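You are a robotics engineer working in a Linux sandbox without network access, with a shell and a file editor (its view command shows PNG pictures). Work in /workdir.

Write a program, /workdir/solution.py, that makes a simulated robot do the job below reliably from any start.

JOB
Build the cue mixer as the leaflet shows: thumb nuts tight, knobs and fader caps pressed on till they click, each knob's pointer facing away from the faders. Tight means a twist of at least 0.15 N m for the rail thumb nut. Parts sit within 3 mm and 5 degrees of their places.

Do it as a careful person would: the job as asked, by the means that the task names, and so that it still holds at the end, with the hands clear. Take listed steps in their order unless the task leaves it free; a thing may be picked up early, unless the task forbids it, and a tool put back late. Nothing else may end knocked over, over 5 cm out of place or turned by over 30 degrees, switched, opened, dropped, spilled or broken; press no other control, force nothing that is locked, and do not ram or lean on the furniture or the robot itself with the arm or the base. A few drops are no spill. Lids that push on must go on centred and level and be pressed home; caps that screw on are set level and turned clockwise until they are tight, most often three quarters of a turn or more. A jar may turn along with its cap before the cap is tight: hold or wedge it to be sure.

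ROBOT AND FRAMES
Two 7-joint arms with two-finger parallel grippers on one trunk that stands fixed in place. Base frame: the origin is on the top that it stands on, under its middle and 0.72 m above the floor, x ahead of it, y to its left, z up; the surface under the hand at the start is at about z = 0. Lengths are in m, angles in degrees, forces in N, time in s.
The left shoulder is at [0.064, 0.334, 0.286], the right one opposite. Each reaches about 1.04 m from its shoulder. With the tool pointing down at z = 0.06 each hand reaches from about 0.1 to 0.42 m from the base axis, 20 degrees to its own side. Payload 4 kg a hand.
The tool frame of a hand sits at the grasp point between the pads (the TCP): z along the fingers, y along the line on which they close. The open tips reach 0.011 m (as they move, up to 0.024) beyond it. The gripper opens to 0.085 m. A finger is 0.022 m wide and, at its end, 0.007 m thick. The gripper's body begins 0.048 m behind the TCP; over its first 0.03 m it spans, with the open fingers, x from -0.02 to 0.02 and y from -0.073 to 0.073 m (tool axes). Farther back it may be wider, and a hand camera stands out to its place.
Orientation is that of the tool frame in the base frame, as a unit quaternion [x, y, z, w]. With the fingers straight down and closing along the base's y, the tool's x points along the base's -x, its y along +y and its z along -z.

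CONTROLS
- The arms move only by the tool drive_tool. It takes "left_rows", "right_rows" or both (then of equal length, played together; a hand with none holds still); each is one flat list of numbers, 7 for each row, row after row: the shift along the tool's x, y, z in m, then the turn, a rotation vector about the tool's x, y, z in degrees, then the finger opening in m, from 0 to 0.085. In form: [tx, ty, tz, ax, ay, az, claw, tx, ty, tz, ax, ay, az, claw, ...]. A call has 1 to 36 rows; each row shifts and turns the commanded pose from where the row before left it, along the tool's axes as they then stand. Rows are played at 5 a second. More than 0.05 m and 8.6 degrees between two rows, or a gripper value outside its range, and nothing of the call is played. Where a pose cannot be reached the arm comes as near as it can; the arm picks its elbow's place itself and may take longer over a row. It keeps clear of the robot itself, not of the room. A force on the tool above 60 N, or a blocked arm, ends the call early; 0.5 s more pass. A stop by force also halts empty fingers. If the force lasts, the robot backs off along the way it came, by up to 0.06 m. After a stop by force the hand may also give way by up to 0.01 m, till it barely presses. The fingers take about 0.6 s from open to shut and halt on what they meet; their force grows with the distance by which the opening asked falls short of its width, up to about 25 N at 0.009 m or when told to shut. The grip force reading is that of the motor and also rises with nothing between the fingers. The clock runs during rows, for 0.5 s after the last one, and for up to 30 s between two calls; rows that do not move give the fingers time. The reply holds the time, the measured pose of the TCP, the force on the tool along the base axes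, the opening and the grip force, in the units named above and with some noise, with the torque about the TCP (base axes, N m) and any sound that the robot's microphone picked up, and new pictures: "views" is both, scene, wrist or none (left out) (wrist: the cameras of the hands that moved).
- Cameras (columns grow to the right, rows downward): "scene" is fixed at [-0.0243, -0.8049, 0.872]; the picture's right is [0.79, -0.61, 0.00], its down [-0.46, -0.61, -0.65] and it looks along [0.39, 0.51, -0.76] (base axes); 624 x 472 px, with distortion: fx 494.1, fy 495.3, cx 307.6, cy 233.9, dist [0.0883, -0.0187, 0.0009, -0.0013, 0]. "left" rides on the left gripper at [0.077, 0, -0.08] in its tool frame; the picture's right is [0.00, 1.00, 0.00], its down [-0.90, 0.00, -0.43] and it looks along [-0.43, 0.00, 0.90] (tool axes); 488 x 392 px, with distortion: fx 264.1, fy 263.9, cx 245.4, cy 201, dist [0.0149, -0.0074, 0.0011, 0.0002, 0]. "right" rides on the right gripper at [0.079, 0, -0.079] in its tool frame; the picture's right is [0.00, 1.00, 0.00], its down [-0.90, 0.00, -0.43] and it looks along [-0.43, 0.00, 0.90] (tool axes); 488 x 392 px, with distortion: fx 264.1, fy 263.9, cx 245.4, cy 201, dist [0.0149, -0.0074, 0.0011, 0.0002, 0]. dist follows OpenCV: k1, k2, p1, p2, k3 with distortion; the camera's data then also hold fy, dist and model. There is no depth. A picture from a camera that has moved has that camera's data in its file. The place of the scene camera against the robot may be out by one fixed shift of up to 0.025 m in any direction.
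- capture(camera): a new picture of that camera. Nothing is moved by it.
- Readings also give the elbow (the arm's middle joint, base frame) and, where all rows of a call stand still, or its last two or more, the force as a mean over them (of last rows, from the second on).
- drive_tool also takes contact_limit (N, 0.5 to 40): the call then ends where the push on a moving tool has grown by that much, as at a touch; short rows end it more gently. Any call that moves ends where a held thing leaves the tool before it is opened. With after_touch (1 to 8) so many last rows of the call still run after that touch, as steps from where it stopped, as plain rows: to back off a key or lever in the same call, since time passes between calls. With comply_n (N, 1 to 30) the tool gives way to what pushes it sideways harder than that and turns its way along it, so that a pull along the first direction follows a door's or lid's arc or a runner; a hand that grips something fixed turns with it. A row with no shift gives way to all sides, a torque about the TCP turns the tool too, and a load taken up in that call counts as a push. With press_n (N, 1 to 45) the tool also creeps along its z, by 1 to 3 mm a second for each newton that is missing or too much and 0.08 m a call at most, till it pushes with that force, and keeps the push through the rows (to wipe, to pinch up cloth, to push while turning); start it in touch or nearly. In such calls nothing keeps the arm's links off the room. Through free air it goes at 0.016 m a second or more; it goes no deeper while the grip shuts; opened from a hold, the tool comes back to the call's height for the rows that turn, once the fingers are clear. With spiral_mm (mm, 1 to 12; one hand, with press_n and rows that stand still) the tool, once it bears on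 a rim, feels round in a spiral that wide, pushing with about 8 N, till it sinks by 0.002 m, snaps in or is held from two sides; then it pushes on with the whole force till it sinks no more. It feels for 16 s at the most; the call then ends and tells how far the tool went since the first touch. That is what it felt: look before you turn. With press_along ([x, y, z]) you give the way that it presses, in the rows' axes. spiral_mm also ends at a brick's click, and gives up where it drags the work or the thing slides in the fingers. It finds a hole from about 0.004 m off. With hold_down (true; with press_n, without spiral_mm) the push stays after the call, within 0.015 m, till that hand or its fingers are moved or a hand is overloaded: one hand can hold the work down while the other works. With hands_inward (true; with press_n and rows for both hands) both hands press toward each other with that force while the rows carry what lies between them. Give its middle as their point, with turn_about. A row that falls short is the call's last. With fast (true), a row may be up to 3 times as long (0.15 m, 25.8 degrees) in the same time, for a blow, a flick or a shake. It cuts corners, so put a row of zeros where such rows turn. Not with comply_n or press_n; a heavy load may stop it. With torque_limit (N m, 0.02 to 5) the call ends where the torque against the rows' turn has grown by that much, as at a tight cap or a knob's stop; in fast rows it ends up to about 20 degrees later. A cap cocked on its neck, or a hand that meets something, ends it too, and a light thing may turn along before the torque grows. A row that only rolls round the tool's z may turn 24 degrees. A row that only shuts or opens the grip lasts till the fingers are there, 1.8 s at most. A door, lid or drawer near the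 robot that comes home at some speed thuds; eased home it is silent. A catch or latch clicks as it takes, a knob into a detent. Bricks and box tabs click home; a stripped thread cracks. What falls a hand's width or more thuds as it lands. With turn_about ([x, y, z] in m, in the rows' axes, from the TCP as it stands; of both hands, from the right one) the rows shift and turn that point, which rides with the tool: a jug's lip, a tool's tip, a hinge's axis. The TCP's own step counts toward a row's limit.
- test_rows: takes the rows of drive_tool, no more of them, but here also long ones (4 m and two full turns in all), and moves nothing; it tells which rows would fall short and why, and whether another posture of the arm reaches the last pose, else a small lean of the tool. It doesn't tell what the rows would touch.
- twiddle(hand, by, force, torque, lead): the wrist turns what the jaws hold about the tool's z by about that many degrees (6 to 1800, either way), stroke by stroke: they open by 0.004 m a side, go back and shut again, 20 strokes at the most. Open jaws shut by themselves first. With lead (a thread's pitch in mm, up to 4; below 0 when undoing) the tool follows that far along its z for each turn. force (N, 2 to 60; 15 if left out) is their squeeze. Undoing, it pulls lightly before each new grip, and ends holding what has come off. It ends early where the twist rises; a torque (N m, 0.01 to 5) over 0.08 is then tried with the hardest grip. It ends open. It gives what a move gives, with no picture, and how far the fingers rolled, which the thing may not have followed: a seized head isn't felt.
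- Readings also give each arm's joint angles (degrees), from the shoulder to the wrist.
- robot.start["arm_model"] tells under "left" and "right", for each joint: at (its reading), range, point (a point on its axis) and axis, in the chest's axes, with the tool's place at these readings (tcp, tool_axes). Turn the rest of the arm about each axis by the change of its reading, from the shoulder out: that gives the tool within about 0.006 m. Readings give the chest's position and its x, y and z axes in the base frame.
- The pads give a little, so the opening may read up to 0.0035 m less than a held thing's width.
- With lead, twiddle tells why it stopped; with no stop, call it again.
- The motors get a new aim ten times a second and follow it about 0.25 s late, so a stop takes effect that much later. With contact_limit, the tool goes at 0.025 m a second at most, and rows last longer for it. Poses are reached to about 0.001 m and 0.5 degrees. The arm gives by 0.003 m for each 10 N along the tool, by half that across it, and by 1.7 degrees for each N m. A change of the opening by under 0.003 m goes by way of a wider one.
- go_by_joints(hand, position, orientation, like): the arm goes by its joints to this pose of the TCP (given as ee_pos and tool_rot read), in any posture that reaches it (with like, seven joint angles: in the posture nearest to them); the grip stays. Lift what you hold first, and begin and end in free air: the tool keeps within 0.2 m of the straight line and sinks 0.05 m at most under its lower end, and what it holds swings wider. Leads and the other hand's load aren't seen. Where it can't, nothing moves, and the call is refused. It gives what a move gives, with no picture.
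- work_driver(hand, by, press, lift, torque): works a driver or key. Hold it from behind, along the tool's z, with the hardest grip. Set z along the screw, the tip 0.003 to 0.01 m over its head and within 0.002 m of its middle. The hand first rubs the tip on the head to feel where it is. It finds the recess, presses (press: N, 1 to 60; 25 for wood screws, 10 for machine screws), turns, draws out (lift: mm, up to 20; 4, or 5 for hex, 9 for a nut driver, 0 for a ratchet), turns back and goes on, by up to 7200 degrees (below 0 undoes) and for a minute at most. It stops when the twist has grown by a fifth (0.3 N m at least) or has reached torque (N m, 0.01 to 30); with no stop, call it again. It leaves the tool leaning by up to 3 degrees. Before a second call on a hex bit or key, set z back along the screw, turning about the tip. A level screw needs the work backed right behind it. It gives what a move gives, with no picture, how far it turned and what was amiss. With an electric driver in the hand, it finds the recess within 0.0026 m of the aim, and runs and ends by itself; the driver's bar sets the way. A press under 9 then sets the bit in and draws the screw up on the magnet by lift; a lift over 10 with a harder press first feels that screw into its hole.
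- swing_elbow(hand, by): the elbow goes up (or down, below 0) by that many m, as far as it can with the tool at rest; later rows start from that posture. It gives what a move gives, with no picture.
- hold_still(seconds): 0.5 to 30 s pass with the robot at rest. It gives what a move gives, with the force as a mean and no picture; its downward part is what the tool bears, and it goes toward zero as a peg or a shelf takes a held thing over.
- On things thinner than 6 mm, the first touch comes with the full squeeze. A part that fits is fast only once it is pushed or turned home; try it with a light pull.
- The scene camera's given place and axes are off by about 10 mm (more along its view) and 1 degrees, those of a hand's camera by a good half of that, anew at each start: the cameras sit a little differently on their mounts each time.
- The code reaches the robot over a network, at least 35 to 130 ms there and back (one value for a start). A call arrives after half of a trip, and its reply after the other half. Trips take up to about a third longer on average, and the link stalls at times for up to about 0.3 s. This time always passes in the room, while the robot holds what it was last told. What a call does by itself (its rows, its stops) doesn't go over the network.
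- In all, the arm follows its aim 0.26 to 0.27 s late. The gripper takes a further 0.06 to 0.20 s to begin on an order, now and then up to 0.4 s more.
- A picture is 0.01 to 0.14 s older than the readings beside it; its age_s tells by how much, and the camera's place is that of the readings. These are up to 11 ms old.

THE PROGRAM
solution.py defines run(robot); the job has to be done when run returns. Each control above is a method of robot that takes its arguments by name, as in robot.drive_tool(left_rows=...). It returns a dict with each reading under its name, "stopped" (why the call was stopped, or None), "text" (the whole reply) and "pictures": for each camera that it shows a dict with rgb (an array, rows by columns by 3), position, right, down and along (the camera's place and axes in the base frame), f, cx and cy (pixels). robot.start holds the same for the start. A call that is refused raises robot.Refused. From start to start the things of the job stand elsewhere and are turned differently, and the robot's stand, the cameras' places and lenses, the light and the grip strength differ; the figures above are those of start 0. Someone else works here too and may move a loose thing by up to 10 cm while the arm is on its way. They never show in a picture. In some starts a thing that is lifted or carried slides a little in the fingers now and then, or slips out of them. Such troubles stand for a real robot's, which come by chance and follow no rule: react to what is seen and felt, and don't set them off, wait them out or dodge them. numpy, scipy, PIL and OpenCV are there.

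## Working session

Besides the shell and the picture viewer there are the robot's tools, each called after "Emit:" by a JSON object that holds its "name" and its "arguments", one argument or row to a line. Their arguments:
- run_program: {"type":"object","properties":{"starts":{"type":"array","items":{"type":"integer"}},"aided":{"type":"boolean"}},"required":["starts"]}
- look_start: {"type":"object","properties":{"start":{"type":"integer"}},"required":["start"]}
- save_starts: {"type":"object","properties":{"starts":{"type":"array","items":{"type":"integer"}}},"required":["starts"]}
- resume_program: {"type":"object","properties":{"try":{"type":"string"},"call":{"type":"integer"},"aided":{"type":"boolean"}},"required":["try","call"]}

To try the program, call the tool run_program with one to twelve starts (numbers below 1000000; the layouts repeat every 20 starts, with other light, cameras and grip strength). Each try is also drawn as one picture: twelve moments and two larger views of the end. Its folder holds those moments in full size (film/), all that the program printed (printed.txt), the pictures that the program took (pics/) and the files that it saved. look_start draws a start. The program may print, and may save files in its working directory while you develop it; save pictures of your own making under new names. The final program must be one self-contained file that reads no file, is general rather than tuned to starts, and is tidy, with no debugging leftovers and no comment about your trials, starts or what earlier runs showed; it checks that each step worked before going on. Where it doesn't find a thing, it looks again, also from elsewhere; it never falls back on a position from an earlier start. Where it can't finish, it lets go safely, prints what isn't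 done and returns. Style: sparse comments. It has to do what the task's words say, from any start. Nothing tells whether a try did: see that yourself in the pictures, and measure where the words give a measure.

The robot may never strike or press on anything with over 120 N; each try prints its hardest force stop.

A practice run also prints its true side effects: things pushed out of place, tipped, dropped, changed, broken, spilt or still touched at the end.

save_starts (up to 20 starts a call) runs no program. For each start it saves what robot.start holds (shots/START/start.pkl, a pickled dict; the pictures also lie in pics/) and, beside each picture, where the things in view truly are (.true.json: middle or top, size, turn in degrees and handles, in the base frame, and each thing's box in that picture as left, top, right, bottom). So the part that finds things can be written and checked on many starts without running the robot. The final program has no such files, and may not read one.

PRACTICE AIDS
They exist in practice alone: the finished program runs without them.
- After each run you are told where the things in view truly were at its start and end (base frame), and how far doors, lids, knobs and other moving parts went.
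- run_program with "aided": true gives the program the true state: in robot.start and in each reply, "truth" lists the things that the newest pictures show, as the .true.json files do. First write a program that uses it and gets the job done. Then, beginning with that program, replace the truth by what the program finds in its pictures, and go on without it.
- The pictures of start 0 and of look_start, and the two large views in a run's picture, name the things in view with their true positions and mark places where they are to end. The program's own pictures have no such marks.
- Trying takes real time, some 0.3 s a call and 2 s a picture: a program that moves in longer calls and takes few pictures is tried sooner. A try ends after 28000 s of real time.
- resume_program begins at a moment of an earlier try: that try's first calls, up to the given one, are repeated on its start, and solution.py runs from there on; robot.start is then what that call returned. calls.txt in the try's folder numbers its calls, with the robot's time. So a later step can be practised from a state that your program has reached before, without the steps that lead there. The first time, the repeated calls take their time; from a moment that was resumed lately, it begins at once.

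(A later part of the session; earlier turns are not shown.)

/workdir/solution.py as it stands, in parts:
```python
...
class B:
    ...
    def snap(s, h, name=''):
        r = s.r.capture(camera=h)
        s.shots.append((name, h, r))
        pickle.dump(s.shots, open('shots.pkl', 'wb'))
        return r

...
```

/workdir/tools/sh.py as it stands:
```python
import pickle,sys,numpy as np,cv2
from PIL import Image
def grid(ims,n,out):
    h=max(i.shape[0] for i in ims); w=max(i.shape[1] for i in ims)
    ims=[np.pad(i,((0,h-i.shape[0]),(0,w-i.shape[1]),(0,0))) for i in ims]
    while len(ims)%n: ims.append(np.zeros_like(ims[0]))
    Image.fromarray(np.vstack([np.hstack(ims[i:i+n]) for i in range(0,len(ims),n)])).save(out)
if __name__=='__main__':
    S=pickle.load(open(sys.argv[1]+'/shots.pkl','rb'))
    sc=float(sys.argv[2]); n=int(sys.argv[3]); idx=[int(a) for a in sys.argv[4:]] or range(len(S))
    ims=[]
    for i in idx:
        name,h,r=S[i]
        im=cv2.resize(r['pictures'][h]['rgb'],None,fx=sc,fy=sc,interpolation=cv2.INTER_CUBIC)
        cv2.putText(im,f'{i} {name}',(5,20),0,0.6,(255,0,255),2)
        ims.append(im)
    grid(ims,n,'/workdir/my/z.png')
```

View /workdir/my/z.png

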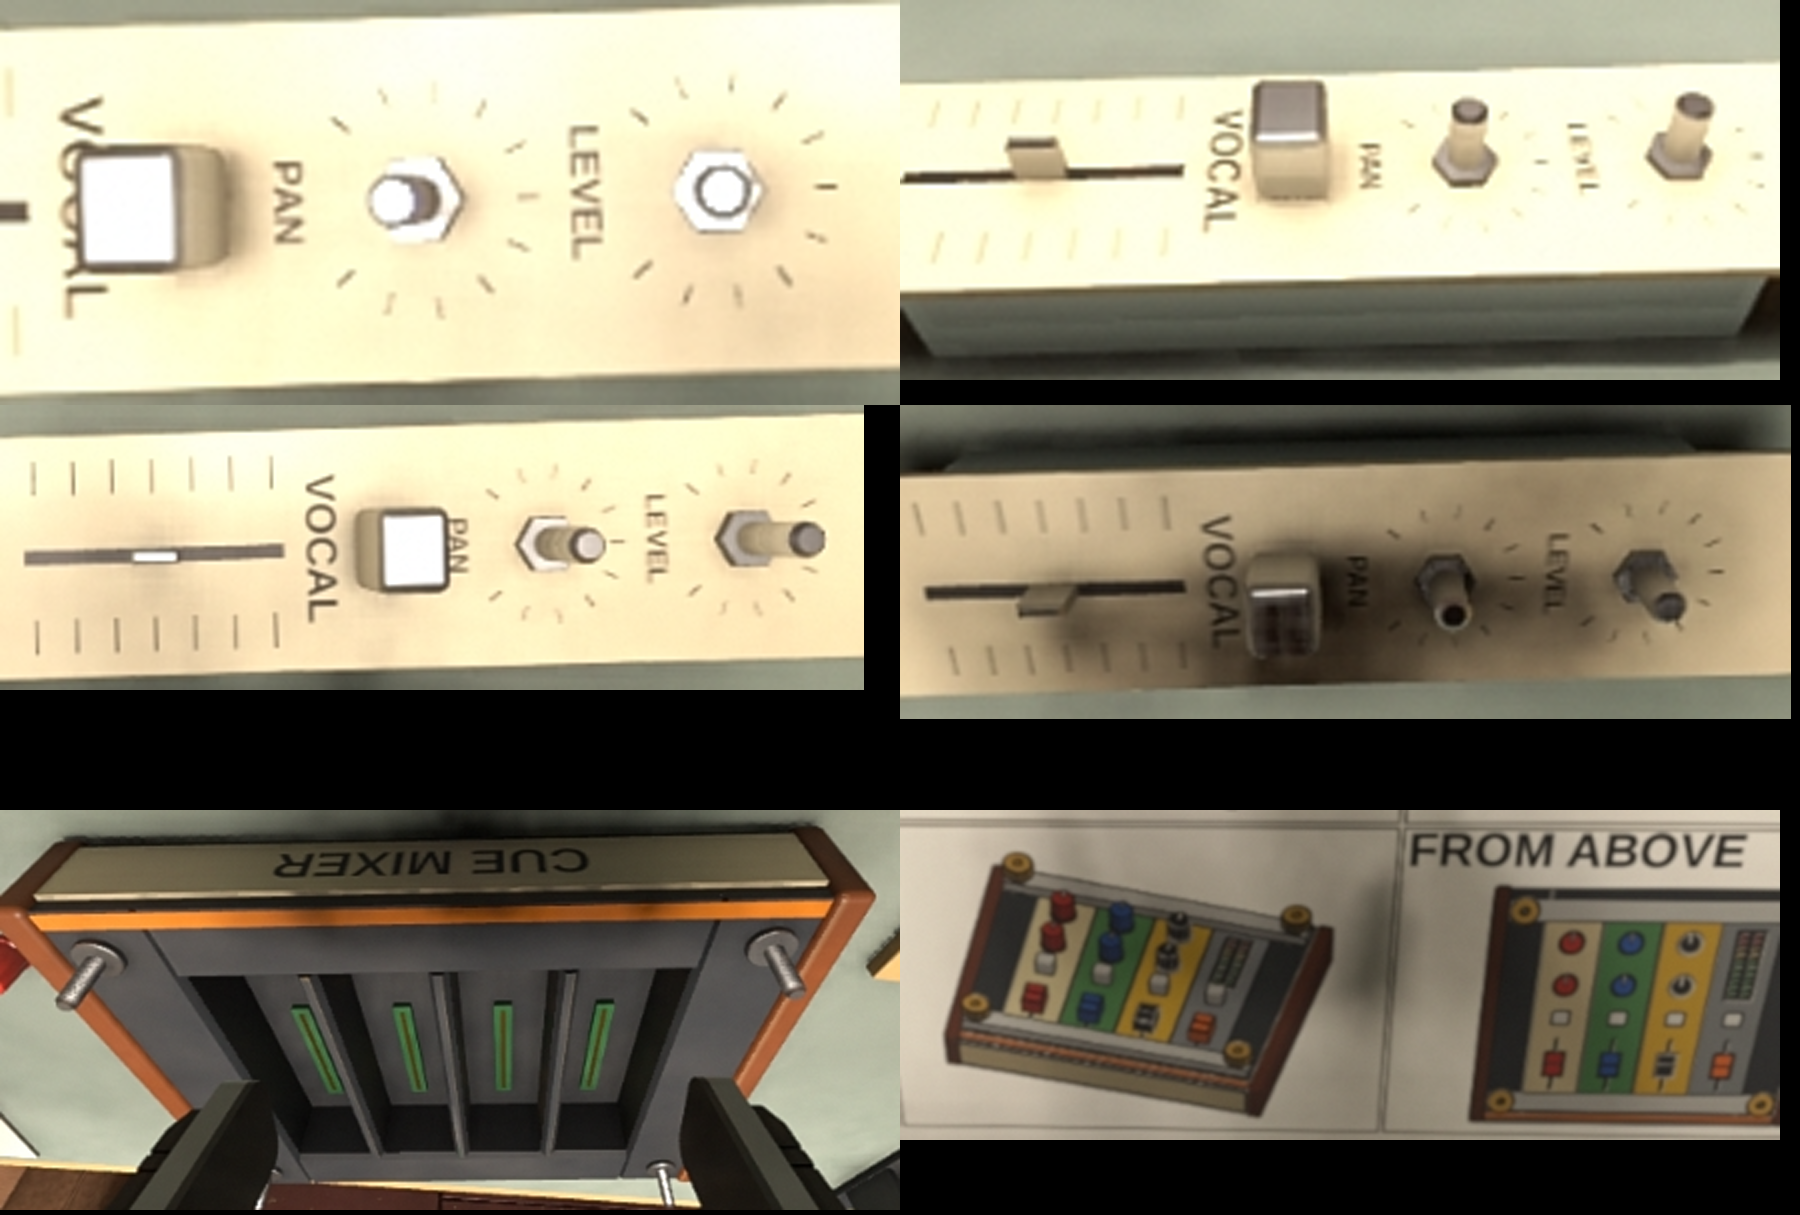

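View /workdir/runs/003_start0/film.png

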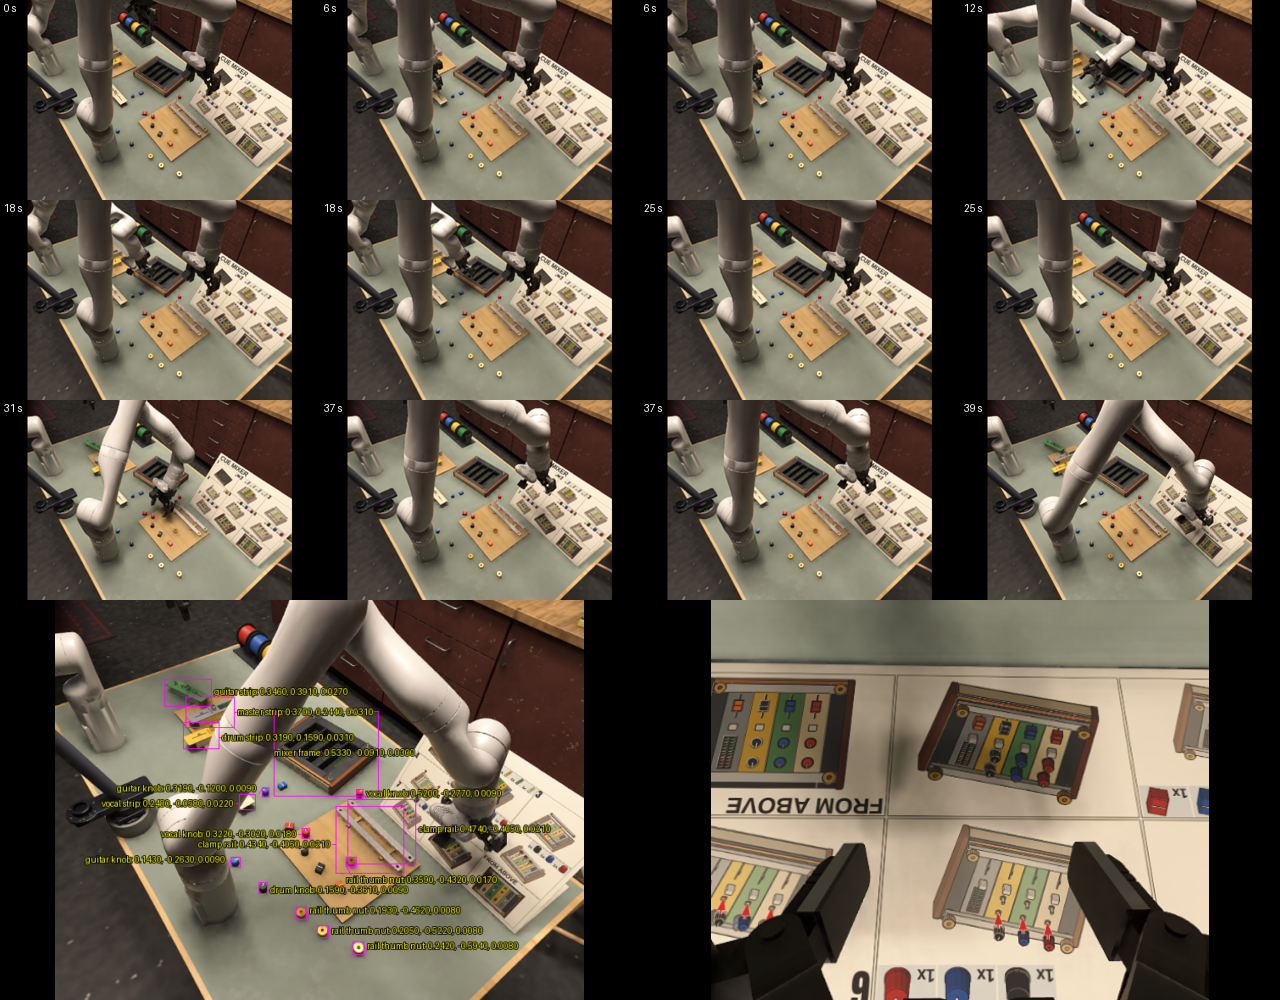

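```bash
cd /workdir; python3 - <<'E'
import pickle,numpy as np,json
from scipy.spatial.transform import Rotation as Rot
np.set_printoptions(precision=4,suppress=True,linewidth=200)
def load(s): return pickle.load(open(f'/workdir/shots/{s}/start.pkl','rb'))
for s in range(20):
    d=load(s)
    out=[]
    for h in ('left','right'):
        m=d['arm_model'][h]
        P=np.array(m['point']+[m['tcp']]); A=np.array(m['axis']); T=np.array(m['tool_axes']).T
        for i in range(7):
            R=Rot.from_rotvec(A[i]*np.radians(-m['at'][i])).as_matrix()
            P[i+1:]=(P[i+1:]-P[i])@R.T+P[i]; A[i+1:]=A[i+1:]@R.T; T=R@T
        if s==0: print(P,A,T,sep='\n')
        pic=d['pictures'][h]; Rt=Rot.from_quat(d[h+'_tool_rot']).as_matrix()
        out+= [P[0][:2],np.array(d[h+'_ee_pos']).round(2),Rt.T@(pic['position']-d[h+'_ee_pos'])]
    print(s,*out,d['chest position'][2],d['left_joint angles'][2],d['right_joint angles'][2],pic['cx'],pic['dist'][0])
E
```

```text
[[ 0.06    0.33   -0.1283]
 [ 0.0601  0.3354  0.    ]
 [ 0.06    0.3418  0.2104]
 [ 0.06    0.3354  0.4207]
 [ 0.06    0.329   0.6292]
 [ 0.06    0.3288  0.7351]
 [ 0.0601  0.3287  0.9025]
 [ 0.0601  0.3287  1.0446]]
[[ 0.      0.     -1.    ]
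 [-0.      1.      0.    ]
 [ 0.0001  0.      1.    ]
 [-0.0001  1.     -0.    ]
 [ 0.0001 -0.0001  1.    ]
 [-0.      1.     -0.0001]
 [ 0.0001  0.0001  1.    ]]
[[-1.      0.      0.0001]
 [-0.     -1.      0.0001]
 [ 0.0001  0.0001  1.    ]]
[[ 0.06   -0.33   -0.1283]
 [ 0.06   -0.3353  0.    ]
 [ 0.06   -0.3417  0.2104]
 [ 0.0601 -0.3354  0.4208]
 [ 0.06   -0.329   0.6292]
 [ 0.06   -0.3288  0.7351]
 [ 0.06   -0.3287  0.9026]
 [ 0.06   -0.3287  1.0446]]
[[ 0.      0.      1.    ]
 [ 0.0001  1.      0.    ]
 [-0.0001 -0.     -1.    ]
 [ 0.0001  1.0001  0.    ]
 [ 0.     -0.     -1.    ]
 [-0.      1.     -0.    ]
 [ 0.0001  0.     -1.    ]]
[[-1.     -0.     -0.0001]
 [ 0.     -1.     -0.    ]
 [-0.0001 -0.      1.    ]]
0 [0.06 0.33] [ 0.45 -0.08  0.36] [ 0.0775  0.0007 -0.0801] [ 0.06 -0.33] [ 0.44 -0.46  0.29] [ 0.0782 -0.0002 -0.078 ] 0.2859 4.1 47.3 245.4 0.0149
1 [0.06 0.33] [ 0.37 -0.04  0.35] [ 0.0763  0.0002 -0.0803] [ 0.06 -0.33] [ 0.42 -0.47  0.31] [ 0.0774 -0.0002 -0.079 ] 0.2858 4.6 56.2 245.4 0.0149
2 [0.06 0.33] [ 0.46 -0.05  0.36] [ 0.0764  0.0001 -0.0803] [ 0.06 -0.33] [ 0.07 -0.68  0.31] [ 0.0773 -0.0003 -0.0788] 0.2857 -30.0 26.9 245.4 0.0149
3 [0.06 0.33] [0.45 0.07 0.25] [ 0.0769 -0.0011 -0.0806] [ 0.06 -0.33] [ 0.47 -0.28  0.34] [ 0.0772  0.0005 -0.0787] 0.2858 -20.7 -78.6 245.4 0.0149
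4 [0.06 0.33] [0.44 0.45 0.26] [ 0.0764 -0.0005 -0.0804] [ 0.06 -0.33] [0.38 0.02 0.31] [ 0.0775  0.0001 -0.0786] 0.2857 44.6 -0.4 245.4 0.0149
5 [0.06 0.33] [0.42 0.59 0.31] [ 0.0765  0.0004 -0.0803] [ 0.06 -0.33] [0.38 0.02 0.34] [ 0.0768 -0.0006 -0.0786] 0.2858 20.8 1.4 245.4 0.0149
6 [0.06 0.33] [0.41 0.49 0.29] [ 0.0769 -0.0008 -0.0805] [ 0.06 -0.33] [0.38 0.01 0.32] [ 0.0774  0.0002 -0.0786] 0.2859 27.9 0.9 245.4 0.0149
7 [0.06 0.33] [0.45 0.51 0.29] [ 0.0775 -0.0002 -0.0805] [ 0.06 -0.33] [0.38 0.01 0.36] [ 0.0768  0.0001 -0.0788] 0.2859 40.3 1.3 245.4 0.0149
8 [0.06 0.33] [0.42 0.56 0.35] [ 0.0775  0.0004 -0.0806] [ 0.06 -0.33] [0.38 0.03 0.26] [ 0.0764 -0.0002 -0.0785] 0.2858 30.9 -0.7 245.4 0.0149
9 [0.06 0.33] [ 0.45 -0.08  0.34] [ 0.0764  0.0003 -0.0804] [ 0.06 -0.33] [ 0.46 -0.52  0.3 ] [ 0.0776 -0.0001 -0.079 ] 0.2858 10.2 36.1 245.4 0.0149
10 [0.06 0.33] [ 0.46 -0.04  0.36] [ 0.0767 -0.0004 -0.0805] [ 0.06 -0.33] [ 0.35 -0.3   0.36] [ 0.0772  0.0005 -0.0787] 0.2858 -1.9 63.9 245.4 0.0149
11 [0.06 0.33] [0.4  0.5  0.32] [ 0.0772  0.0002 -0.0806] [ 0.06 -0.33] [0.37 0.05 0.29] [ 0.0763  0.     -0.0787] 0.2858 29.7 0.8 245.4 0.0149
12 [0.06 0.33] [0.48 0.61 0.25] [ 0.0776 -0.0008 -0.0805] [ 0.06 -0.33] [0.37 0.06 0.29] [ 0.0767  0.0003 -0.0787] 0.2859 30.9 1.2 245.4 0.0149
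13 [0.06 0.33] [ 0.46 -0.01  0.36] [ 0.0776  0.0006 -0.0803] [ 0.06 -0.33] [ 0.41 -0.57  0.28] [ 0.0764  0.0003 -0.0785] 0.2858 -8.8 25.5 245.4 0.0149
14 [0.06 0.33] [ 0.54 -0.04  0.28] [ 0.0764  0.0001 -0.0803] [ 0.06 -0.33] [ 0.47 -0.59  0.26] [ 0.0772 -0.0003 -0.0788] 0.2859 -14.0 25.4 245.4 0.0149
15 [0.06 0.33] [ 0.37 -0.05  0.26] [ 0.0794  0.0006 -0.0794] [ 0.06 -0.33] [ 0.49 -0.54  0.29] [ 0.0764 -0.0005 -0.0784] 0.2857 -18.9 42.0 245.4 0.0149
16 [0.06 0.33] [ 0.46 -0.01  0.36] [ 0.0767  0.0007 -0.0801] [ 0.06 -0.33] [ 0.17 -0.66  0.35] [ 0.077  -0.0005 -0.0785] 0.2857 -14.2 29.4 245.4 0.0149
17 [0.06 0.33] [0.42 0.34 0.35] [ 0.0771 -0.0006 -0.0808] [ 0.06 -0.33] [ 0.37 -0.05  0.31] [ 0.0771  0.0004 -0.0789] 0.2858 72.9 -11.4 245.4 0.0149
18 [0.06 0.33] [0.51 0.51 0.3 ] [ 0.0762  0.0005 -0.0804] [ 0.06 -0.33] [0.38 0.03 0.3 ] [ 0.077  -0.0004 -0.0788] 0.2859 45.1 0.4 245.4 0.0149
19 [0.06 0.33] [ 0.45 -0.08  0.36] [ 0.077  -0.0007 -0.0805] [ 0.06 -0.33] [ 0.43 -0.6   0.25] [ 0.0771  0.0006 -0.0788] 0.2859 4.0 20.4 245.4 0.0149
```

```bash
cd /workdir; cat > tools/base1.py <<'E'
import numpy as np, pickle, time
from scipy.spatial.transform import Rotation as Rot
np.set_printoptions(precision=4, suppress=True, linewidth=200)

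def down(yaw=0.0, pitch=0.0, roll=0.0):
    """yaw: azimuth of tool x (camera side); pitch>0 raises the camera side"""
    return (Rot.from_euler('z', yaw, degrees=True) * Rot.from_quat([1, 0, 0, 0]) * Rot.from_euler('YX', [pitch, roll], degrees=True)).as_matrix()

def wrap(a): return (a + 180) % 360 - 180
SH = {'left': np.array([0.06, 0.33, 0.286]), 'right': np.array([0.06, -0.33, 0.286])}
L1, L2, L3 = 0.4208, 0.3143, 0.3095
def ik(h, p, R, swivel=0.0):
    w = p - R[:, 2] * L3 - SH[h]
    d = np.linalg.norm(w)
    c = (d * d - L1 * L1 - L2 * L2) / (2 * L1 * L2)
    if abs(c) > 1: return None
    q4 = np.arccos(c)
    az = np.arctan2(w[1], w[0])
    q2 = np.arccos(w[2] / d) - np.arctan2(L2 * np.sin(q4), L1 + L2 * c)
    U = Rot.from_rotvec(w / d * np.radians(swivel)) * Rot.from_euler('ZY', [az, q2])
    a = np.array([az, q2, 0]) if swivel == 0 else U.as_euler('ZYZ')
    F = U * Rot.from_euler('Y', q4)
    b = (F.inv() * Rot.from_matrix(R) * Rot.from_euler('Z', np.pi)).as_euler('ZYZ')
    q = np.degrees(np.r_[a, q4, b])
    return q * ([-1, 1, 1, 1, 1, 1, 1] if h == 'left' else [1, 1, -1, 1, -1, 1, -1])
def ok(q): return q is not None and np.all(np.abs(q) < [170, 120, 170, 141, 170, 113, 165]) and q[3] > 15
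CAM = np.array([0.077, 0, -0.08]); AL = np.array([-0.43, 0, 0.903])

class B:
    def __init__(s, robot):
        s.r = robot; s.last = robot.start; s.shots = []; s.claw = {'left': 0.085, 'right': 0.085}; s.t = time.time()
    def pose(s, h):
        return np.array(s.last[h + '_ee_pos']), Rot.from_quat(s.last[h + '_tool_rot']).as_matrix()
    def rep(s, h, tag, p=None, R=None):
        l = s.last; p1, R1 = s.pose(h)
        e = '' if p is None else f'err {(p1-p)*1000} {np.degrees(Rot.from_matrix(R.T@R1).as_rotvec()).round(2)}'
        extra = [x for x in l['text'].split('\n') if not x.startswith(('left', 'right', 'chest', 'time_s'))]
        print(f"[{tag}] t={l['time_s']} real={time.time()-s.t:.1f} {p1} {e} F={l[h+'_wrist_force']} T={l[h+'_torque']} o={l[h+'_opening']} g={l[h+'_grasp_force']}", l['stopped'] or '', extra or '')
        s.t = time.time()
    def move(s, h, p, R=None, claw=None, step=0.045, hold=0, tag='move', **kw):
        p0, R0 = s.pose(h)
        if R is None: R = R0
        if claw is None: claw = s.claw[h]
        s.claw[h] = claw
        p = np.array(p, float)
        rv = Rot.from_matrix(R0.T @ R).as_rotvec()
        n = max(1, int(np.ceil(max(np.linalg.norm(p - p0) / step, np.degrees(np.linalg.norm(rv)) / 8.4))))
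        rows = []
        Rc = R0
        for i in range(n):
            rows.append(list(Rc.T @ (p - p0) / n) + list(np.degrees(rv / n)) + [claw])
            Rc = Rc @ Rot.from_rotvec(rv / n).as_matrix()
        rows += [[0] * 6 + [claw]] * hold
        for i in range(0, len(rows), 36):
            s.last = s.r.drive_tool(**{h + '_rows': [float(x) for r in rows[i:i + 36] for x in r]}, **kw)
            if s.last['stopped']: break
        if tag: s.rep(h, tag, p, R)
        return s.last
    def still(s, h, n=1, claw=None, tag='still', **kw):
        if claw is None: claw = s.claw[h]
        s.claw[h] = claw
        s.last = s.r.drive_tool(**{h + '_rows': ([0.0] * 6 + [claw]) * n}, **kw)
        if tag: s.rep(h, tag)
        return s.last
    def go(s, h, p, R, tag='go'):
        p = np.array(p, float)
        q = ik(h, p, R)
        if not ok(q): print('no ik', h, p, q); return False
        try:
            s.last = s.r.go_by_joints(hand=h, position=p.tolist(), orientation=Rot.from_matrix(R).as_quat().tolist(), like=q.tolist())
        except s.r.Refused as e:
            print('refused', e); return False
        if tag: s.rep(h, tag, p, R); print('      dq', (np.array(s.last[h + '_joint angles']) - q).round(1))
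        return True
    def look(s, h, target, dist, yaw=0, pitch=0, name=''):
        R = down(yaw, pitch)
        p = np.array(target) - R @ (CAM + AL * dist)
        if s.go(h, p, R): return s.snap(h, name)
    def snap(s, h, name=''):
        r = s.still(h, 1, views='wrist', tag='')
        s.shots.append((name, h, r))
        pickle.dump(s.shots, open('shots.pkl', 'wb'))
        return r
E
cat tools/base1.py > solution.py; cat >> solution.py <<'E'

def run(robot):
    b = B(robot)
    fr = [t for t in robot.start['truth'] if 'frame' in t['name']][0]
    c = np.array(fr['centre'])
    for h, o in (('left', 'right'), ('right', 'left')):
        sg = 1 if o == 'left' else -1
        b.go(o, [0.2, sg * 0.65, 0.35], down(sg * 60))
        for yaw in (0, 90, 180, 270):
            for pitch, dist in ((0, 0.26), (25, 0.33)):
                R = down(yaw, pitch)
                b.look(h, c - R[:, 0] * 0.05, dist, yaw, pitch, 'frame')
        for yaw in (45, 225, 315):
            b.look(h, c - down(yaw)[:, 0] * 0.03, 0.2, yaw, 10, 'frame')
        p, R = b.pose(h)
        for i in range(4): b.still(h)
        b.move(h, p + [0, 0, 0.1], R)
        for i in range(3): b.still(h)
        b.move(h, p + [0, 0.1, 0.1], R, hold=2)
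        for i in range(2): b.still(h)
        b.move(h, p + [0, 0.1, 0.1], R, hold=1)
        b.move(h, p + [0, 0.1005, 0.1], R, hold=1)
        b.move(h, p + [0.0005, 0.1005, 0.1], R, hold=1)
E
```

```text
(no output)
```

Emit:
{"name": "run_program", "arguments": {
  "starts": [15],
  "aided": true
}}

```text
start 15: the program ran to its end; ended at 189 s after 72 calls; force stops 0; side effects: none; picture: runs/004_start15/film.png
truly, at the start (base frame, m): mixer frame middle [0.264, -0.089, 0.03], turned -15.0 degrees; vocal strip middle [0.383, 0.195, 0.031], turned -99.0 degrees; guitar strip middle [0.365, 0.414, 0.027], turned -141.0 degrees; drum strip middle [0.553, -0.045, 0.022], turned -14.0 degrees; master strip middle [0.35, 0.273, 0.031], turned -101.0 degrees; clamp rail middle [0.434, -0.405, 0.021], turned -90.0 degrees; clamp rail middle [0.474, -0.405, 0.021], turned -90.0 degrees; rail thumb nut middle [0.406, -0.593, 0.008], turned -71.0 degrees; rail thumb nut middle [0.274, -0.561, 0.008], turned -63.0 degrees; rail thumb nut middle [0.188, -0.417, 0.008], turned -16.0 degrees; rail thumb nut middle [0.292, -0.449, 0.017], turned 148.0 degrees; vocal knob middle [0.462, -0.143, 0.009], turned 39.0 degrees; guitar knob middle [0.541, -0.188, 0.009], turned 102.0 degrees; drum knob middle [0.234, -0.251, 0.009], turned -79.0 degrees; vocal knob middle [0.161, -0.252, 0.009], turned 89.0 degrees; guitar knob middle [0.262, -0.49, 0.018], turned -137.0 degrees
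truly, at the end (base frame, m): mixer frame middle [0.264, -0.089, 0.03], turned -15.0 degrees; vocal strip middle [0.383, 0.195, 0.031], turned -99.0 degrees; guitar strip middle [0.365, 0.414, 0.027], turned -141.0 degrees; drum strip middle [0.553, -0.045, 0.022], turned -14.0 degrees; master strip middle [0.35, 0.273, 0.031], turned -101.0 degrees; clamp rail middle [0.434, -0.405, 0.021], turned -90.0 degrees; clamp rail middle [0.474, -0.405, 0.021], turned -90.0 degrees; rail thumb nut middle [0.406, -0.593, 0.008], turned -71.0 degrees; rail thumb nut middle [0.274, -0.561, 0.008], turned -63.0 degrees; rail thumb nut middle [0.188, -0.417, 0.008], turned -16.0 degrees; rail thumb nut middle [0.292, -0.449, 0.017], turned 148.0 degrees; vocal knob middle [0.462, -0.143, 0.009], turned 39.0 degrees; guitar knob middle [0.541, -0.188, 0.009], turned 102.0 degrees; drum knob middle [0.234, -0.251, 0.009], turned -79.0 degrees; vocal knob middle [0.161, -0.252, 0.009], turned 89.0 degrees; guitar knob middle [0.262, -0.49, 0.018], turned -137.0 degrees
08  0.08 -0.32] F=[0.7, -0.5, 0.6] T=[-0.03, 0.02, 0.02] o=0.0851 g=0.0  
      dq [ 0.8 -0.   1.3 -0.1 -0.4  0.1  1.1]
[go] t=160.0 real=2.2 [ 0.264  -0.0098  0.2332] err [ 0.      0.5774 -0.663 ] [-0.04  0.    0.16] F=[-1.4, 0.1, -0.5] T=[0.0, -0.03, 0.01] o=0.0851 g=0.1  
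      dq [ 1.4  0.   2.3  0.  -0.9 -0.2  0.9]
[go] t=169.0 real=4.2 [ 0.2366 -0.1163  0.1309] err [-0.1016 -0.0016  0.2655] [ 0.12 -0.13  0.17] F=[0.4, -0.7, -0.7] T=[0.02, 0.02, -0.02] o=0.0851 g=0.0  
      dq [-4.9  0.1 -5.  -0.3  1.4  0.4 -1.3]
no ik right [ 0.2913 -0.0617  0.1306] [ 48.6779  26.7874  -0.     109.2444  -0.7894  53.9507 176.8424]
[go] t=176.1 real=3.8 [ 0.2365 -0.062   0.1305] err [-0.2016 -0.2984 -0.1345] [ 0.06  0.04 -0.  ] F=[0.0, -0.9, 0.0] T=[0.0, -0.03, 0.0] o=0.0851 g=0.1  
      dq [ 0.9 -0.1  1.3  0.1 -0.5 -0.3  0.7]
[still] t=177.7 real=1.2 [ 0.2365 -0.0619  0.1307]  F=[0.6, 1.1, -0.7] T=[0.02, 0.03, 0.03] o=0.0851 g=0.1  
[still] t=178.4 real=0.4 [ 0.2365 -0.0619  0.1306]  F=[-0.2, 0.7, 1.1] T=[0.0, 0.01, 0.01] o=0.0851 g=0.1  
[still] t=179.2 real=0.6 [ 0.2365 -0.0619  0.1307]  F=[0.4, -0.5, 0.4] T=[-0.01, -0.02, 0.0] o=0.0851 g=0.1  
[still] t=180.0 real=0.4 [ 0.2365 -0.0619  0.1307]  F=[-0.3, -1.5, -0.6] T=[0.01, 0.01, 0.0] o=0.0851 g=0.0  
[move] t=181.1 real=0.6 [ 0.2357 -0.0626  0.2302] err [-0.8 -0.7 -0.5] [ 0.17 -0.19  0.01] F=[0.5, 0.2, -0.3] T=[0.02, -0.01, -0.01] o=0.0851 g=0.0  
[still] t=181.9 real=0.3 [ 0.2357 -0.0626  0.2304]  F=[0.3, 0.3, -0.3] T=[-0.02, 0.02, 0.0] o=0.0851 g=0.1  
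[still] t=182.7 real=0.3 [ 0.2357 -0.0626  0.2303]  F=[0.7, -0.1, 0.2] T=[-0.03, 0.0, 0.02] o=0.0851 g=0.1  
[still] t=183.5 real=0.3 [ 0.2357 -0.0626  0.2303]  F=[0.0, 0.6, -0.3] T=[-0.05, 0.01, 0.0] o=0.0851 g=0.0  
[move] t=185.0 real=0.7 [0.2377 0.0397 0.2289] err [ 1.2  1.6 -1.8] [0. 0. 0.] F=[0.6, -0.1, 0.1] T=[0.02, 0.01, 0.02] o=0.0851 g=0.0  
[still] t=185.8 real=0.3 [0.2377 0.0396 0.229 ]  F=[-0.4, 0.5, -0.2] T=[-0.02, 0.02, 0.02] o=0.0851 g=0.0  
[still] t=186.6 real=0.3 [0.2377 0.0396 0.2289]  F=[0.6, 0.0, 0.4] T=[0.01, 0.0, -0.01] o=0.0851 g=0.1  
[move] t=187.5 real=0.4 [0.236  0.0385 0.2318] err [-0.5  0.4  1.1] [0. 0. 0.] F=[0.3, 0.2, -0.3] T=[-0.01, 0.04, 0.04] o=0.0851 g=0.0  
[move] t=188.5 real=0.5 [0.2369 0.0378 0.2306] err [ 0.4 -0.8 -0.1] [0. 0. 0.] F=[0.2, 0.5, 1.0] T=[0.0, 0.02, 0.01] o=0.0851 g=0.1  
[move] t=189.5 real=0.7 [0.2361 0.0385 0.2316] err [-0.9 -0.1  0.9] [0. 0. 0.] F=[0.7, -0.2, -0.5] T=[-0.01, 0.03, 0.02] o=0.0851 g=0.0
```

```bash
cd /workdir; cut -c1-130 runs/004_start15/printed.txt | grep -v dq | head -42; python3 - <<'E'
import pickle,numpy as np
from scipy.spatial.transform import Rotation as Rot
np.set_printoptions(precision=2,suppress=True,linewidth=200)
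S=pickle.load(open('runs/004_start15/shots.pkl','rb'))
for n,h,d in S:
    pic=d['pictures'][h]; Rt=Rot.from_quat(d[h+'_tool_rot']).as_matrix(); Rc=np.array([pic['right'],pic['down'],pic['along']]).T
    print(h,1000*Rt.T@(pic['position']-d[h+'_ee_pos']),1000*Rc.T@(d[h+'_ee_pos']-pic['position']),Rot.from_matrix(Rt.T@Rc).as_euler('xyz',degrees=True))
E
python3 tools/sh.py runs/004_start15 0.66 6 
```

```text
[go] t=8.0 real=3.7 [ 0.1999 -0.6498  0.3497] err [-0.1  0.2 -0.3] [0.21 0.14 0.16] F=[-0.6, 0.4, -0.5] T=[-0.01, 0.04, 0.0] o=0.0
[go] t=18.1 real=4.8 [ 0.2488 -0.0885  0.1847] err [-0.    0.5  -0.08] [-0.23 -0.11  0.11] F=[-0.5, -0.8, 0.1] T=[-0.03, 0.01, 0.0
[go] t=21.7 real=2.4 [ 0.1853 -0.0885  0.2338] err [-0.0774  0.5    -0.063 ] [ 0.02 -0.04 -0.11] F=[-0.2, 1.1, 0.9] T=[-0.02, 0.01
[go] t=25.7 real=2.3 [ 0.2647 -0.1043  0.185 ] err [ 0.7  -0.1   0.22] [ 0.08  0.24 -0.16] F=[-0.5, -0.6, 0.7] T=[-0.01, 0.07, -0.
[go] t=29.8 real=2.6 [ 0.2642 -0.1672  0.2338] err [ 0.2     0.4226 -0.063 ] [-0.05 -0.33  0.24] F=[-1.1, -0.3, -0.1] T=[0.01, -0.
[go] t=45.2 real=7.4 [ 0.2792 -0.0896  0.1848] err [ 0.   -0.6   0.02] [-0.11  0.   -0.23] F=[-0.3, 0.0, 0.5] T=[0.0, 0.02, -0.05]
[go] t=48.5 real=2.1 [ 0.343  -0.0891  0.2337] err [ 0.3774 -0.1    -0.163 ] [ 0.25  0.18 -0.06] F=[-0.5, -0.9, 0.4] T=[-0.03, 0.0
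[go] t=55.6 real=3.6 [ 0.2638 -0.0741  0.1853] err [-0.2  -0.3   0.52] [-0.24  0.08 -0.  ] F=[-0.3, -0.1, 0.4] T=[0.02, -0.01, 0.0
[go] t=59.0 real=2.4 [ 0.2637 -0.0105  0.2339] err [-0.3    -0.1226  0.037 ] [-0.18 -0.17  0.04] F=[0.3, -0.1, -0.2] T=[0.0, 0.02,
[go] t=70.0 real=5.3 [ 0.2364 -0.1165  0.1304] err [-0.3016 -0.2016 -0.2345] [-0.1   0.14 -0.  ] F=[-0.4, 0.4, -0.4] T=[0.01, 0.0,
[go] t=82.4 real=6.3 [ 0.2916 -0.0621  0.1306] err [ 0.3016 -0.3984 -0.0345] [-0.07  0.03  0.15] F=[0.9, 0.9, -0.3] T=[0.0, -0.02,
[go] t=90.0 real=4.2 [ 0.2364 -0.0616  0.1307] err [-0.3016  0.1016  0.0655] [-0.19 -0.24  0.08] F=[-0.5, 1.1, 0.3] T=[0.0, 0.0, -
[still] t=91.6 real=1.5 [ 0.2365 -0.0616  0.1307]  F=[0.0, -0.2, -0.8] T=[0.02, 0.0, 0.01] o=0.0852 g=0.0  
[still] t=92.4 real=0.4 [ 0.2365 -0.0616  0.1307]  F=[-0.3, 0.5, 0.4] T=[0.02, -0.02, 0.03] o=0.0852 g=0.0  
[still] t=93.1 real=0.4 [ 0.2365 -0.0616  0.1307]  F=[1.2, 0.0, -0.7] T=[0.0, -0.01, 0.03] o=0.0852 g=0.0  
[still] t=93.9 real=0.4 [ 0.2365 -0.0616  0.1307]  F=[0.5, 0.1, -0.1] T=[0.03, 0.0, -0.03] o=0.0852 g=0.0  
[move] t=95.1 real=0.6 [ 0.2374 -0.0624  0.2313] err [ 0.9 -0.8  0.6] [-0.17  0.19 -0.01] F=[0.3, -0.8, -0.2] T=[0.0, 0.02, -0.01]
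[still] t=95.8 real=0.7 [ 0.2374 -0.0626  0.2309]  F=[-0.3, -0.5, -1.0] T=[0.02, 0.0, 0.04] o=0.0852 g=0.1  
[still] t=96.6 real=0.4 [ 0.2374 -0.0626  0.2308]  F=[-0.2, 0.2, 0.8] T=[0.03, 0.03, 0.01] o=0.0852 g=0.2  
[still] t=97.4 real=0.4 [ 0.2374 -0.0626  0.2309]  F=[0.1, -0.3, 0.3] T=[-0.01, -0.02, 0.0] o=0.0852 g=0.1  
[move] t=99.0 real=0.8 [0.2368 0.0392 0.2311] err [0.3 0.8 0.4] [0. 0. 0.] F=[0.1, -1.1, -0.2] T=[0.02, -0.01, 0.0] o=0.0852 g=0.0
[still] t=99.8 real=0.4 [0.2369 0.0391 0.231 ]  F=[-0.9, 0.0, 1.0] T=[0.02, 0.02, 0.0] o=0.0852 g=0.0  
[still] t=100.6 real=0.4 [0.2368 0.0391 0.2311]  F=[-0.7, 0.4, -0.4] T=[0.0, -0.01, 0.0] o=0.0852 g=0.0  
[move] t=101.5 real=0.8 [0.2361 0.0381 0.23  ] err [-0.4 -0.3 -0.7] [0. 0. 0.] F=[-0.5, -0.1, 0.0] T=[0.01, -0.02, 0.01] o=0.0852 
[move] t=102.5 real=0.5 [0.2369 0.0391 0.2313] err [0.4 0.2 0.6] [0. 0. 0.] F=[-0.2, 0.2, -0.6] T=[-0.04, 0.02, 0.03] o=0.0852 g=0
[move] t=103.5 real=0.5 [0.2359 0.0394 0.23  ] err [-1.1  0.5 -0.7] [0. 0. 0.] F=[-0.2, 0.2, 0.1] T=[0.01, -0.03, 0.0] o=0.0852 g=
[go] t=109.8 real=3.2 [0.1999 0.65   0.3496] err [-0.1  0.  -0.4] [-0.3  -0.17 -0.16] F=[0.5, 1.2, 0.2] T=[-0.02, 0.02, 0.0] o=0.0
[go] t=115.6 real=3.1 [ 0.2481 -0.0887  0.1845] err [-0.7   0.3  -0.28] [-0.23  0.11  0.11] F=[0.2, -1.4, 0.3] T=[0.01, -0.03, -0.
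[go] t=120.0 real=2.7 [ 0.185  -0.0889  0.2337] err [-0.3774  0.1    -0.163 ] [ 0.05 -0.04 -0.22] F=[0.5, -0.5, -1.1] T=[-0.01, 0.
[go] t=129.1 real=4.2 [ 0.2642 -0.1044  0.1846] err [ 0.2  -0.2  -0.18] [ 0.08 -0.08 -0.08] F=[0.0, 0.6, 0.1] T=[0.03, -0.02, 0.03
[go] t=133.6 real=2.6 [ 0.2636 -0.1673  0.2342] err [-0.4     0.3226  0.337 ] [-0.06 -0.25 -0.1 ] F=[-1.0, 0.1, -0.6] T=[0.03, -0.
[go] t=136.9 real=2.0 [ 0.279  -0.0889  0.1842] err [-0.2   0.1  -0.58] [-0.   -0.23 -0.11] F=[-0.3, 0.1, -0.6] T=[0.03, -0.02, 0.
[go] t=140.2 real=2.2 [ 0.3425 -0.0895  0.2337] err [-0.1226 -0.5    -0.163 ] [ 0.06 -0.04  0.25] F=[-0.1, 0.0, 0.2] T=[-0.03, -0.
[go] t=156.6 real=7.3 [ 0.2645 -0.0741  0.1848] err [ 0.5  -0.3   0.02] [-0.08  0.08 -0.32] F=[0.7, -0.5, 0.6] T=[-0.03, 0.02, 0.0
[go] t=160.0 real=2.2 [ 0.264  -0.0098  0.2332] err [ 0.      0.5774 -0.663 ] [-0.04  0.    0.16] F=[-1.4, 0.1, -0.5] T=[0.0, -0.0
[go] t=169.0 real=4.2 [ 0.2366 -0.1163  0.1309] err [-0.1016 -0.0016  0.2655] [ 0.12 -0.13  0.17] F=[0.4, -0.7, -0.7] T=[0.02, 0.0
no ik right [ 0.2913 -0.0617  0.1306] [ 48.6779  26.7874  -0.     109.2444  -0.7894  53.9507 176.8424]
[go] t=176.1 real=3.8 [ 0.2365 -0.062   0.1305] err [-0.2016 -0.2984 -0.1345] [ 0.06  0.04 -0.  ] F=[0.0, -0.9, 0.0] T=[0.0, -0.03
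[still] t=177.7 real=1.2 [ 0.2365 -0.0619  0.1307]  F=[0.6, 1.1, -0.7] T=[0.02, 0.03, 0.03] o=0.0851 g=0.1  
[still] t=178.4 real=0.4 [ 0.2365 -0.0619  0.1306]  F=[-0.2, 0.7, 1.1] T=[0.0, 0.01, 0.01] o=0.0851 g=0.1  
[still] t=179.2 real=0.6 [ 0.2365 -0.0619  0.1307]  F=[0.4, -0.5, 0.4] T=[-0.01, -0.02, 0.0] o=0.0851 g=0.1  
[still] t=180.0 real=0.4 [ 0.2365 -0.0619  0.1307]  F=[-0.3, -1.5, -0.6] T=[0.01, 0.01, 0.0] o=0.0851 g=0.0  
left [ 78.54  -0.5  -79.46] [  0.41  36.85 105.48] [-25.41  -0.04  89.9 ]
left [ 78.91  -0.48 -79.85] [  0.56  36.99 105.99] [-25.42  -0.07  89.99]
left [ 79.95  -0.5  -79.35] [  0.37  37.85 106.09] [-25.58   0.12  90.03]
left [ 79.85  -0.55 -79.13] [  0.29  37.99 105.8 ] [-25.51   0.02  89.83]
left [ 79.3    0.88 -79.5 ] [ -0.81  37.22 105.94] [-25.57  -0.04  90.01]
left [ 79.78   0.61 -79.24] [ -0.68  37.91 105.87] [-25.5    0.01  89.96]
left [ 78.11   0.54 -79.49] [ -0.39  36.34 105.35] [-25.47  -0.08  90.02]
left [ 78.44   0.48 -79.96] [ -0.33  36.48 105.9 ] [-25.44  -0.12  89.98]
left [ 79.28  -0.85 -79.38] [  0.69  37.41 105.77] [-25.49   0.08  89.97]
left [ 79.12   0.95 -79.02] [ -0.92  37.32 105.42] [-25.54  -0.13  89.89]
left [ 78.23  -0.35 -79.79] [  0.32  36.47 105.62] [-25.39   0.02  90.  ]
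right [ 77.96   0.46 -78.44] [ -0.42  36.63 104.36] [-25.48  -0.04  89.99]
right [ 76.85   0.33 -78.39] [ -0.34  35.81 103.78] [-25.39  -0.01  89.98]
right [ 76.69   0.5  -78.41] [ -0.67  35.38 103.8 ] [-25.54   0.06  89.94]
right [ 76.05   0.88 -78.41] [ -1.02  34.75 103.56] [-25.57   0.03  89.93]
right [ 76.29  -0.4  -78.61] [  0.3   34.9  103.83] [-25.56  -0.02  89.9 ]
right [ 75.72  -0.11 -78.9 ] [  0.22  34.33 103.83] [-25.53  -0.05  90.02]
right [ 77.42  -0.45 -78.39] [  0.54  36.13 104.08] [-25.5   -0.07  89.99]
right [ 76.74  -0.56 -78.41] [  0.63  35.45 103.83] [-25.53  -0.09  89.96]
right [ 76.97   0.6  -78.57] [ -0.73  35.71 104.03] [-25.47   0.02  89.91]
right [ 77.12  -0.29 -78.25] [  0.33  35.93 103.82] [-25.49  -0.09  89.94]
```

View /workdir/my/z.png

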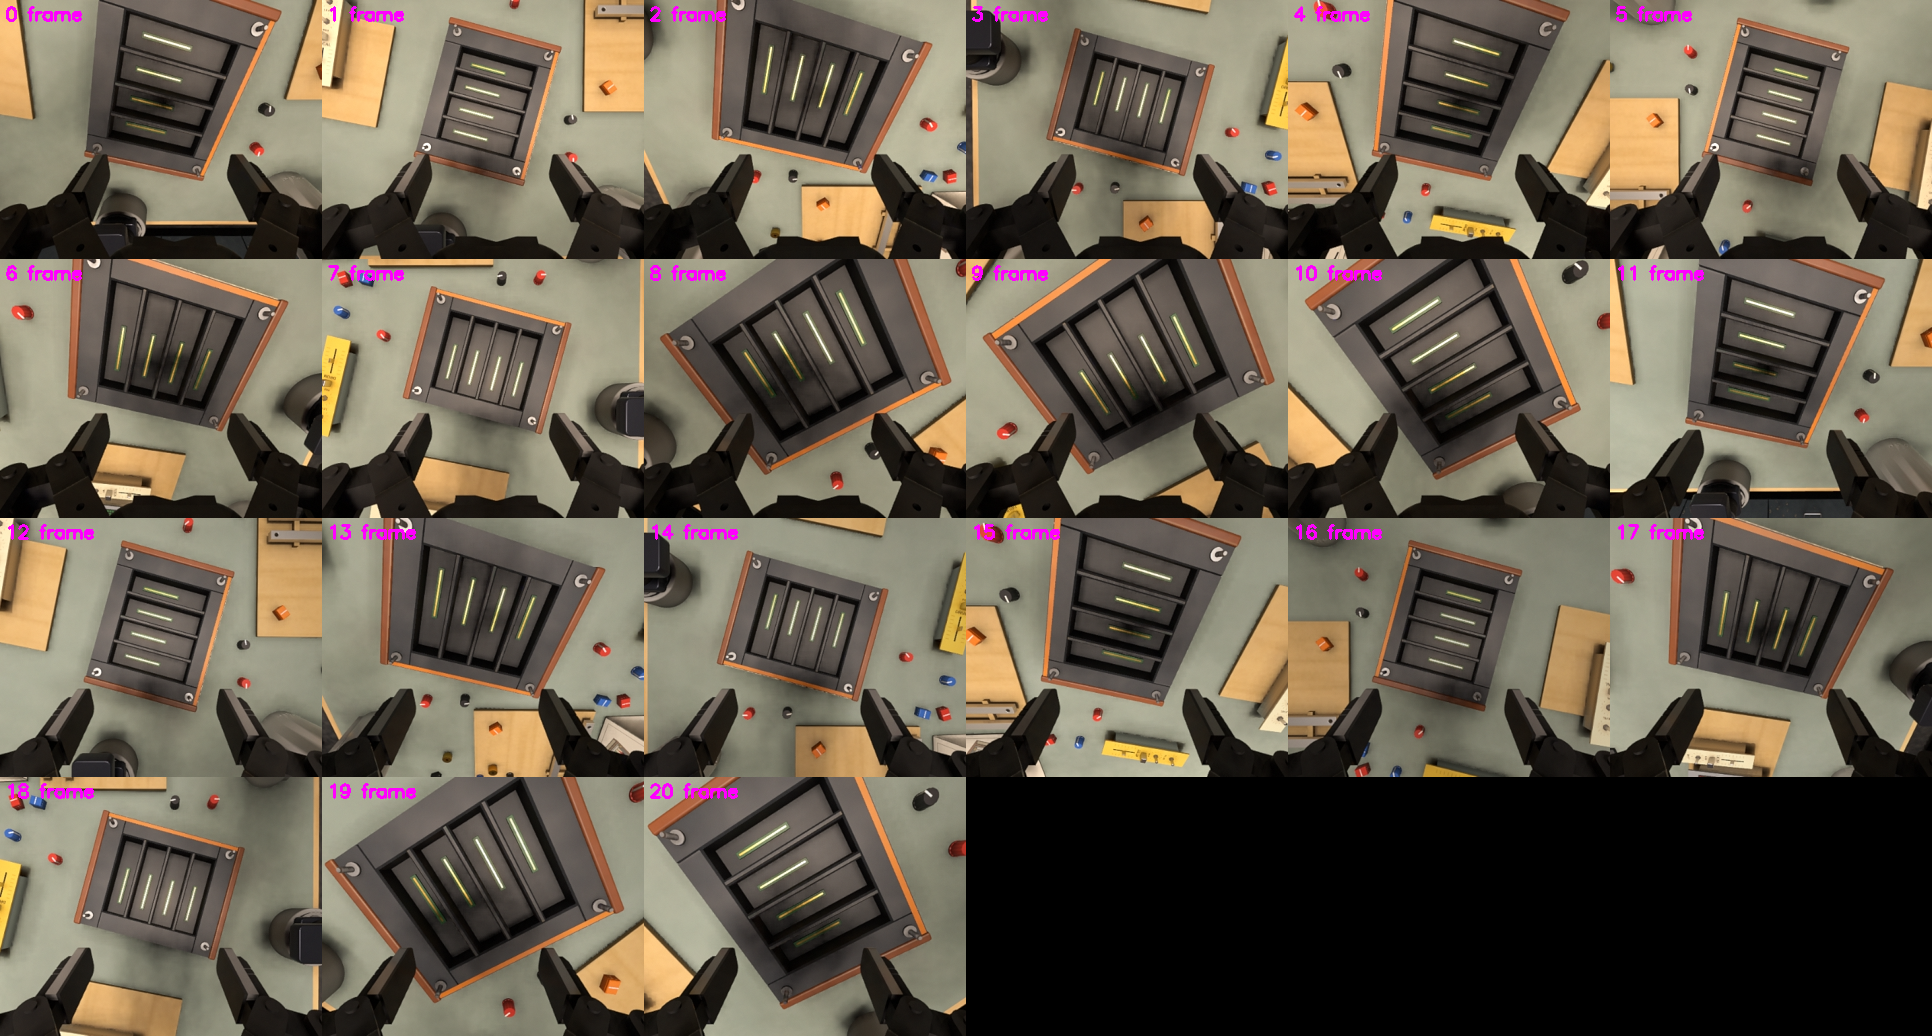

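```bash
cd /workdir; cat tools/base1.py > solution.py; cat >> solution.py <<'E'

def run(robot):
    b = B(robot)
    h='right'
    b.go('left', [0.2, 0.65, 0.35], down(60), tag='')
    b.look(h,[0.3,-0.1,0.03],0.2,90,10)
    cum=np.zeros(3)
    def pr():
        r=b.last; pic=r['pictures'][h]
        b.shots.append(('m',h,r))
        return np.array(r[h+'_ee_pos']), pic['position'], np.array([pic['right'],pic['down'],pic['along']]).T
    e0,c0,R0=pr()
    p,R=b.pose(h)
    for d in [(1,0,0),(1,0,0),(-1,0,0),(-1,0,0),(-1,0,0),(.3,0,0),(.3,0,0),(0,1,0),(0,1,0),(0,-1,0),(0,-1,0),(0,0,1),(0,0,1),(0,0,-1),(0,0,-1),(0,0,20),(0,0,-20),(20,0,0),(-20,0,0),(0,20,0),(0,-20,0),(0,0,0)]:
        cum+=d
        b.last=robot.drive_tool(right_rows=[float(x) for x in R.T@np.array(d)/1000]+[0,0,0,0.085]+[0]*6+[0.085],views='wrist')
        e,c,Rc=pr()
        print(cum,((e-e0)*1000-cum).round(1),((c-c0)*1000-cum).round(1),Rot.from_matrix(Rc@R0.T).as_rotvec(degrees=True).round(2))
    pickle.dump(b.shots, open('shots.pkl', 'wb'))
E
```

```text
(no output)
```

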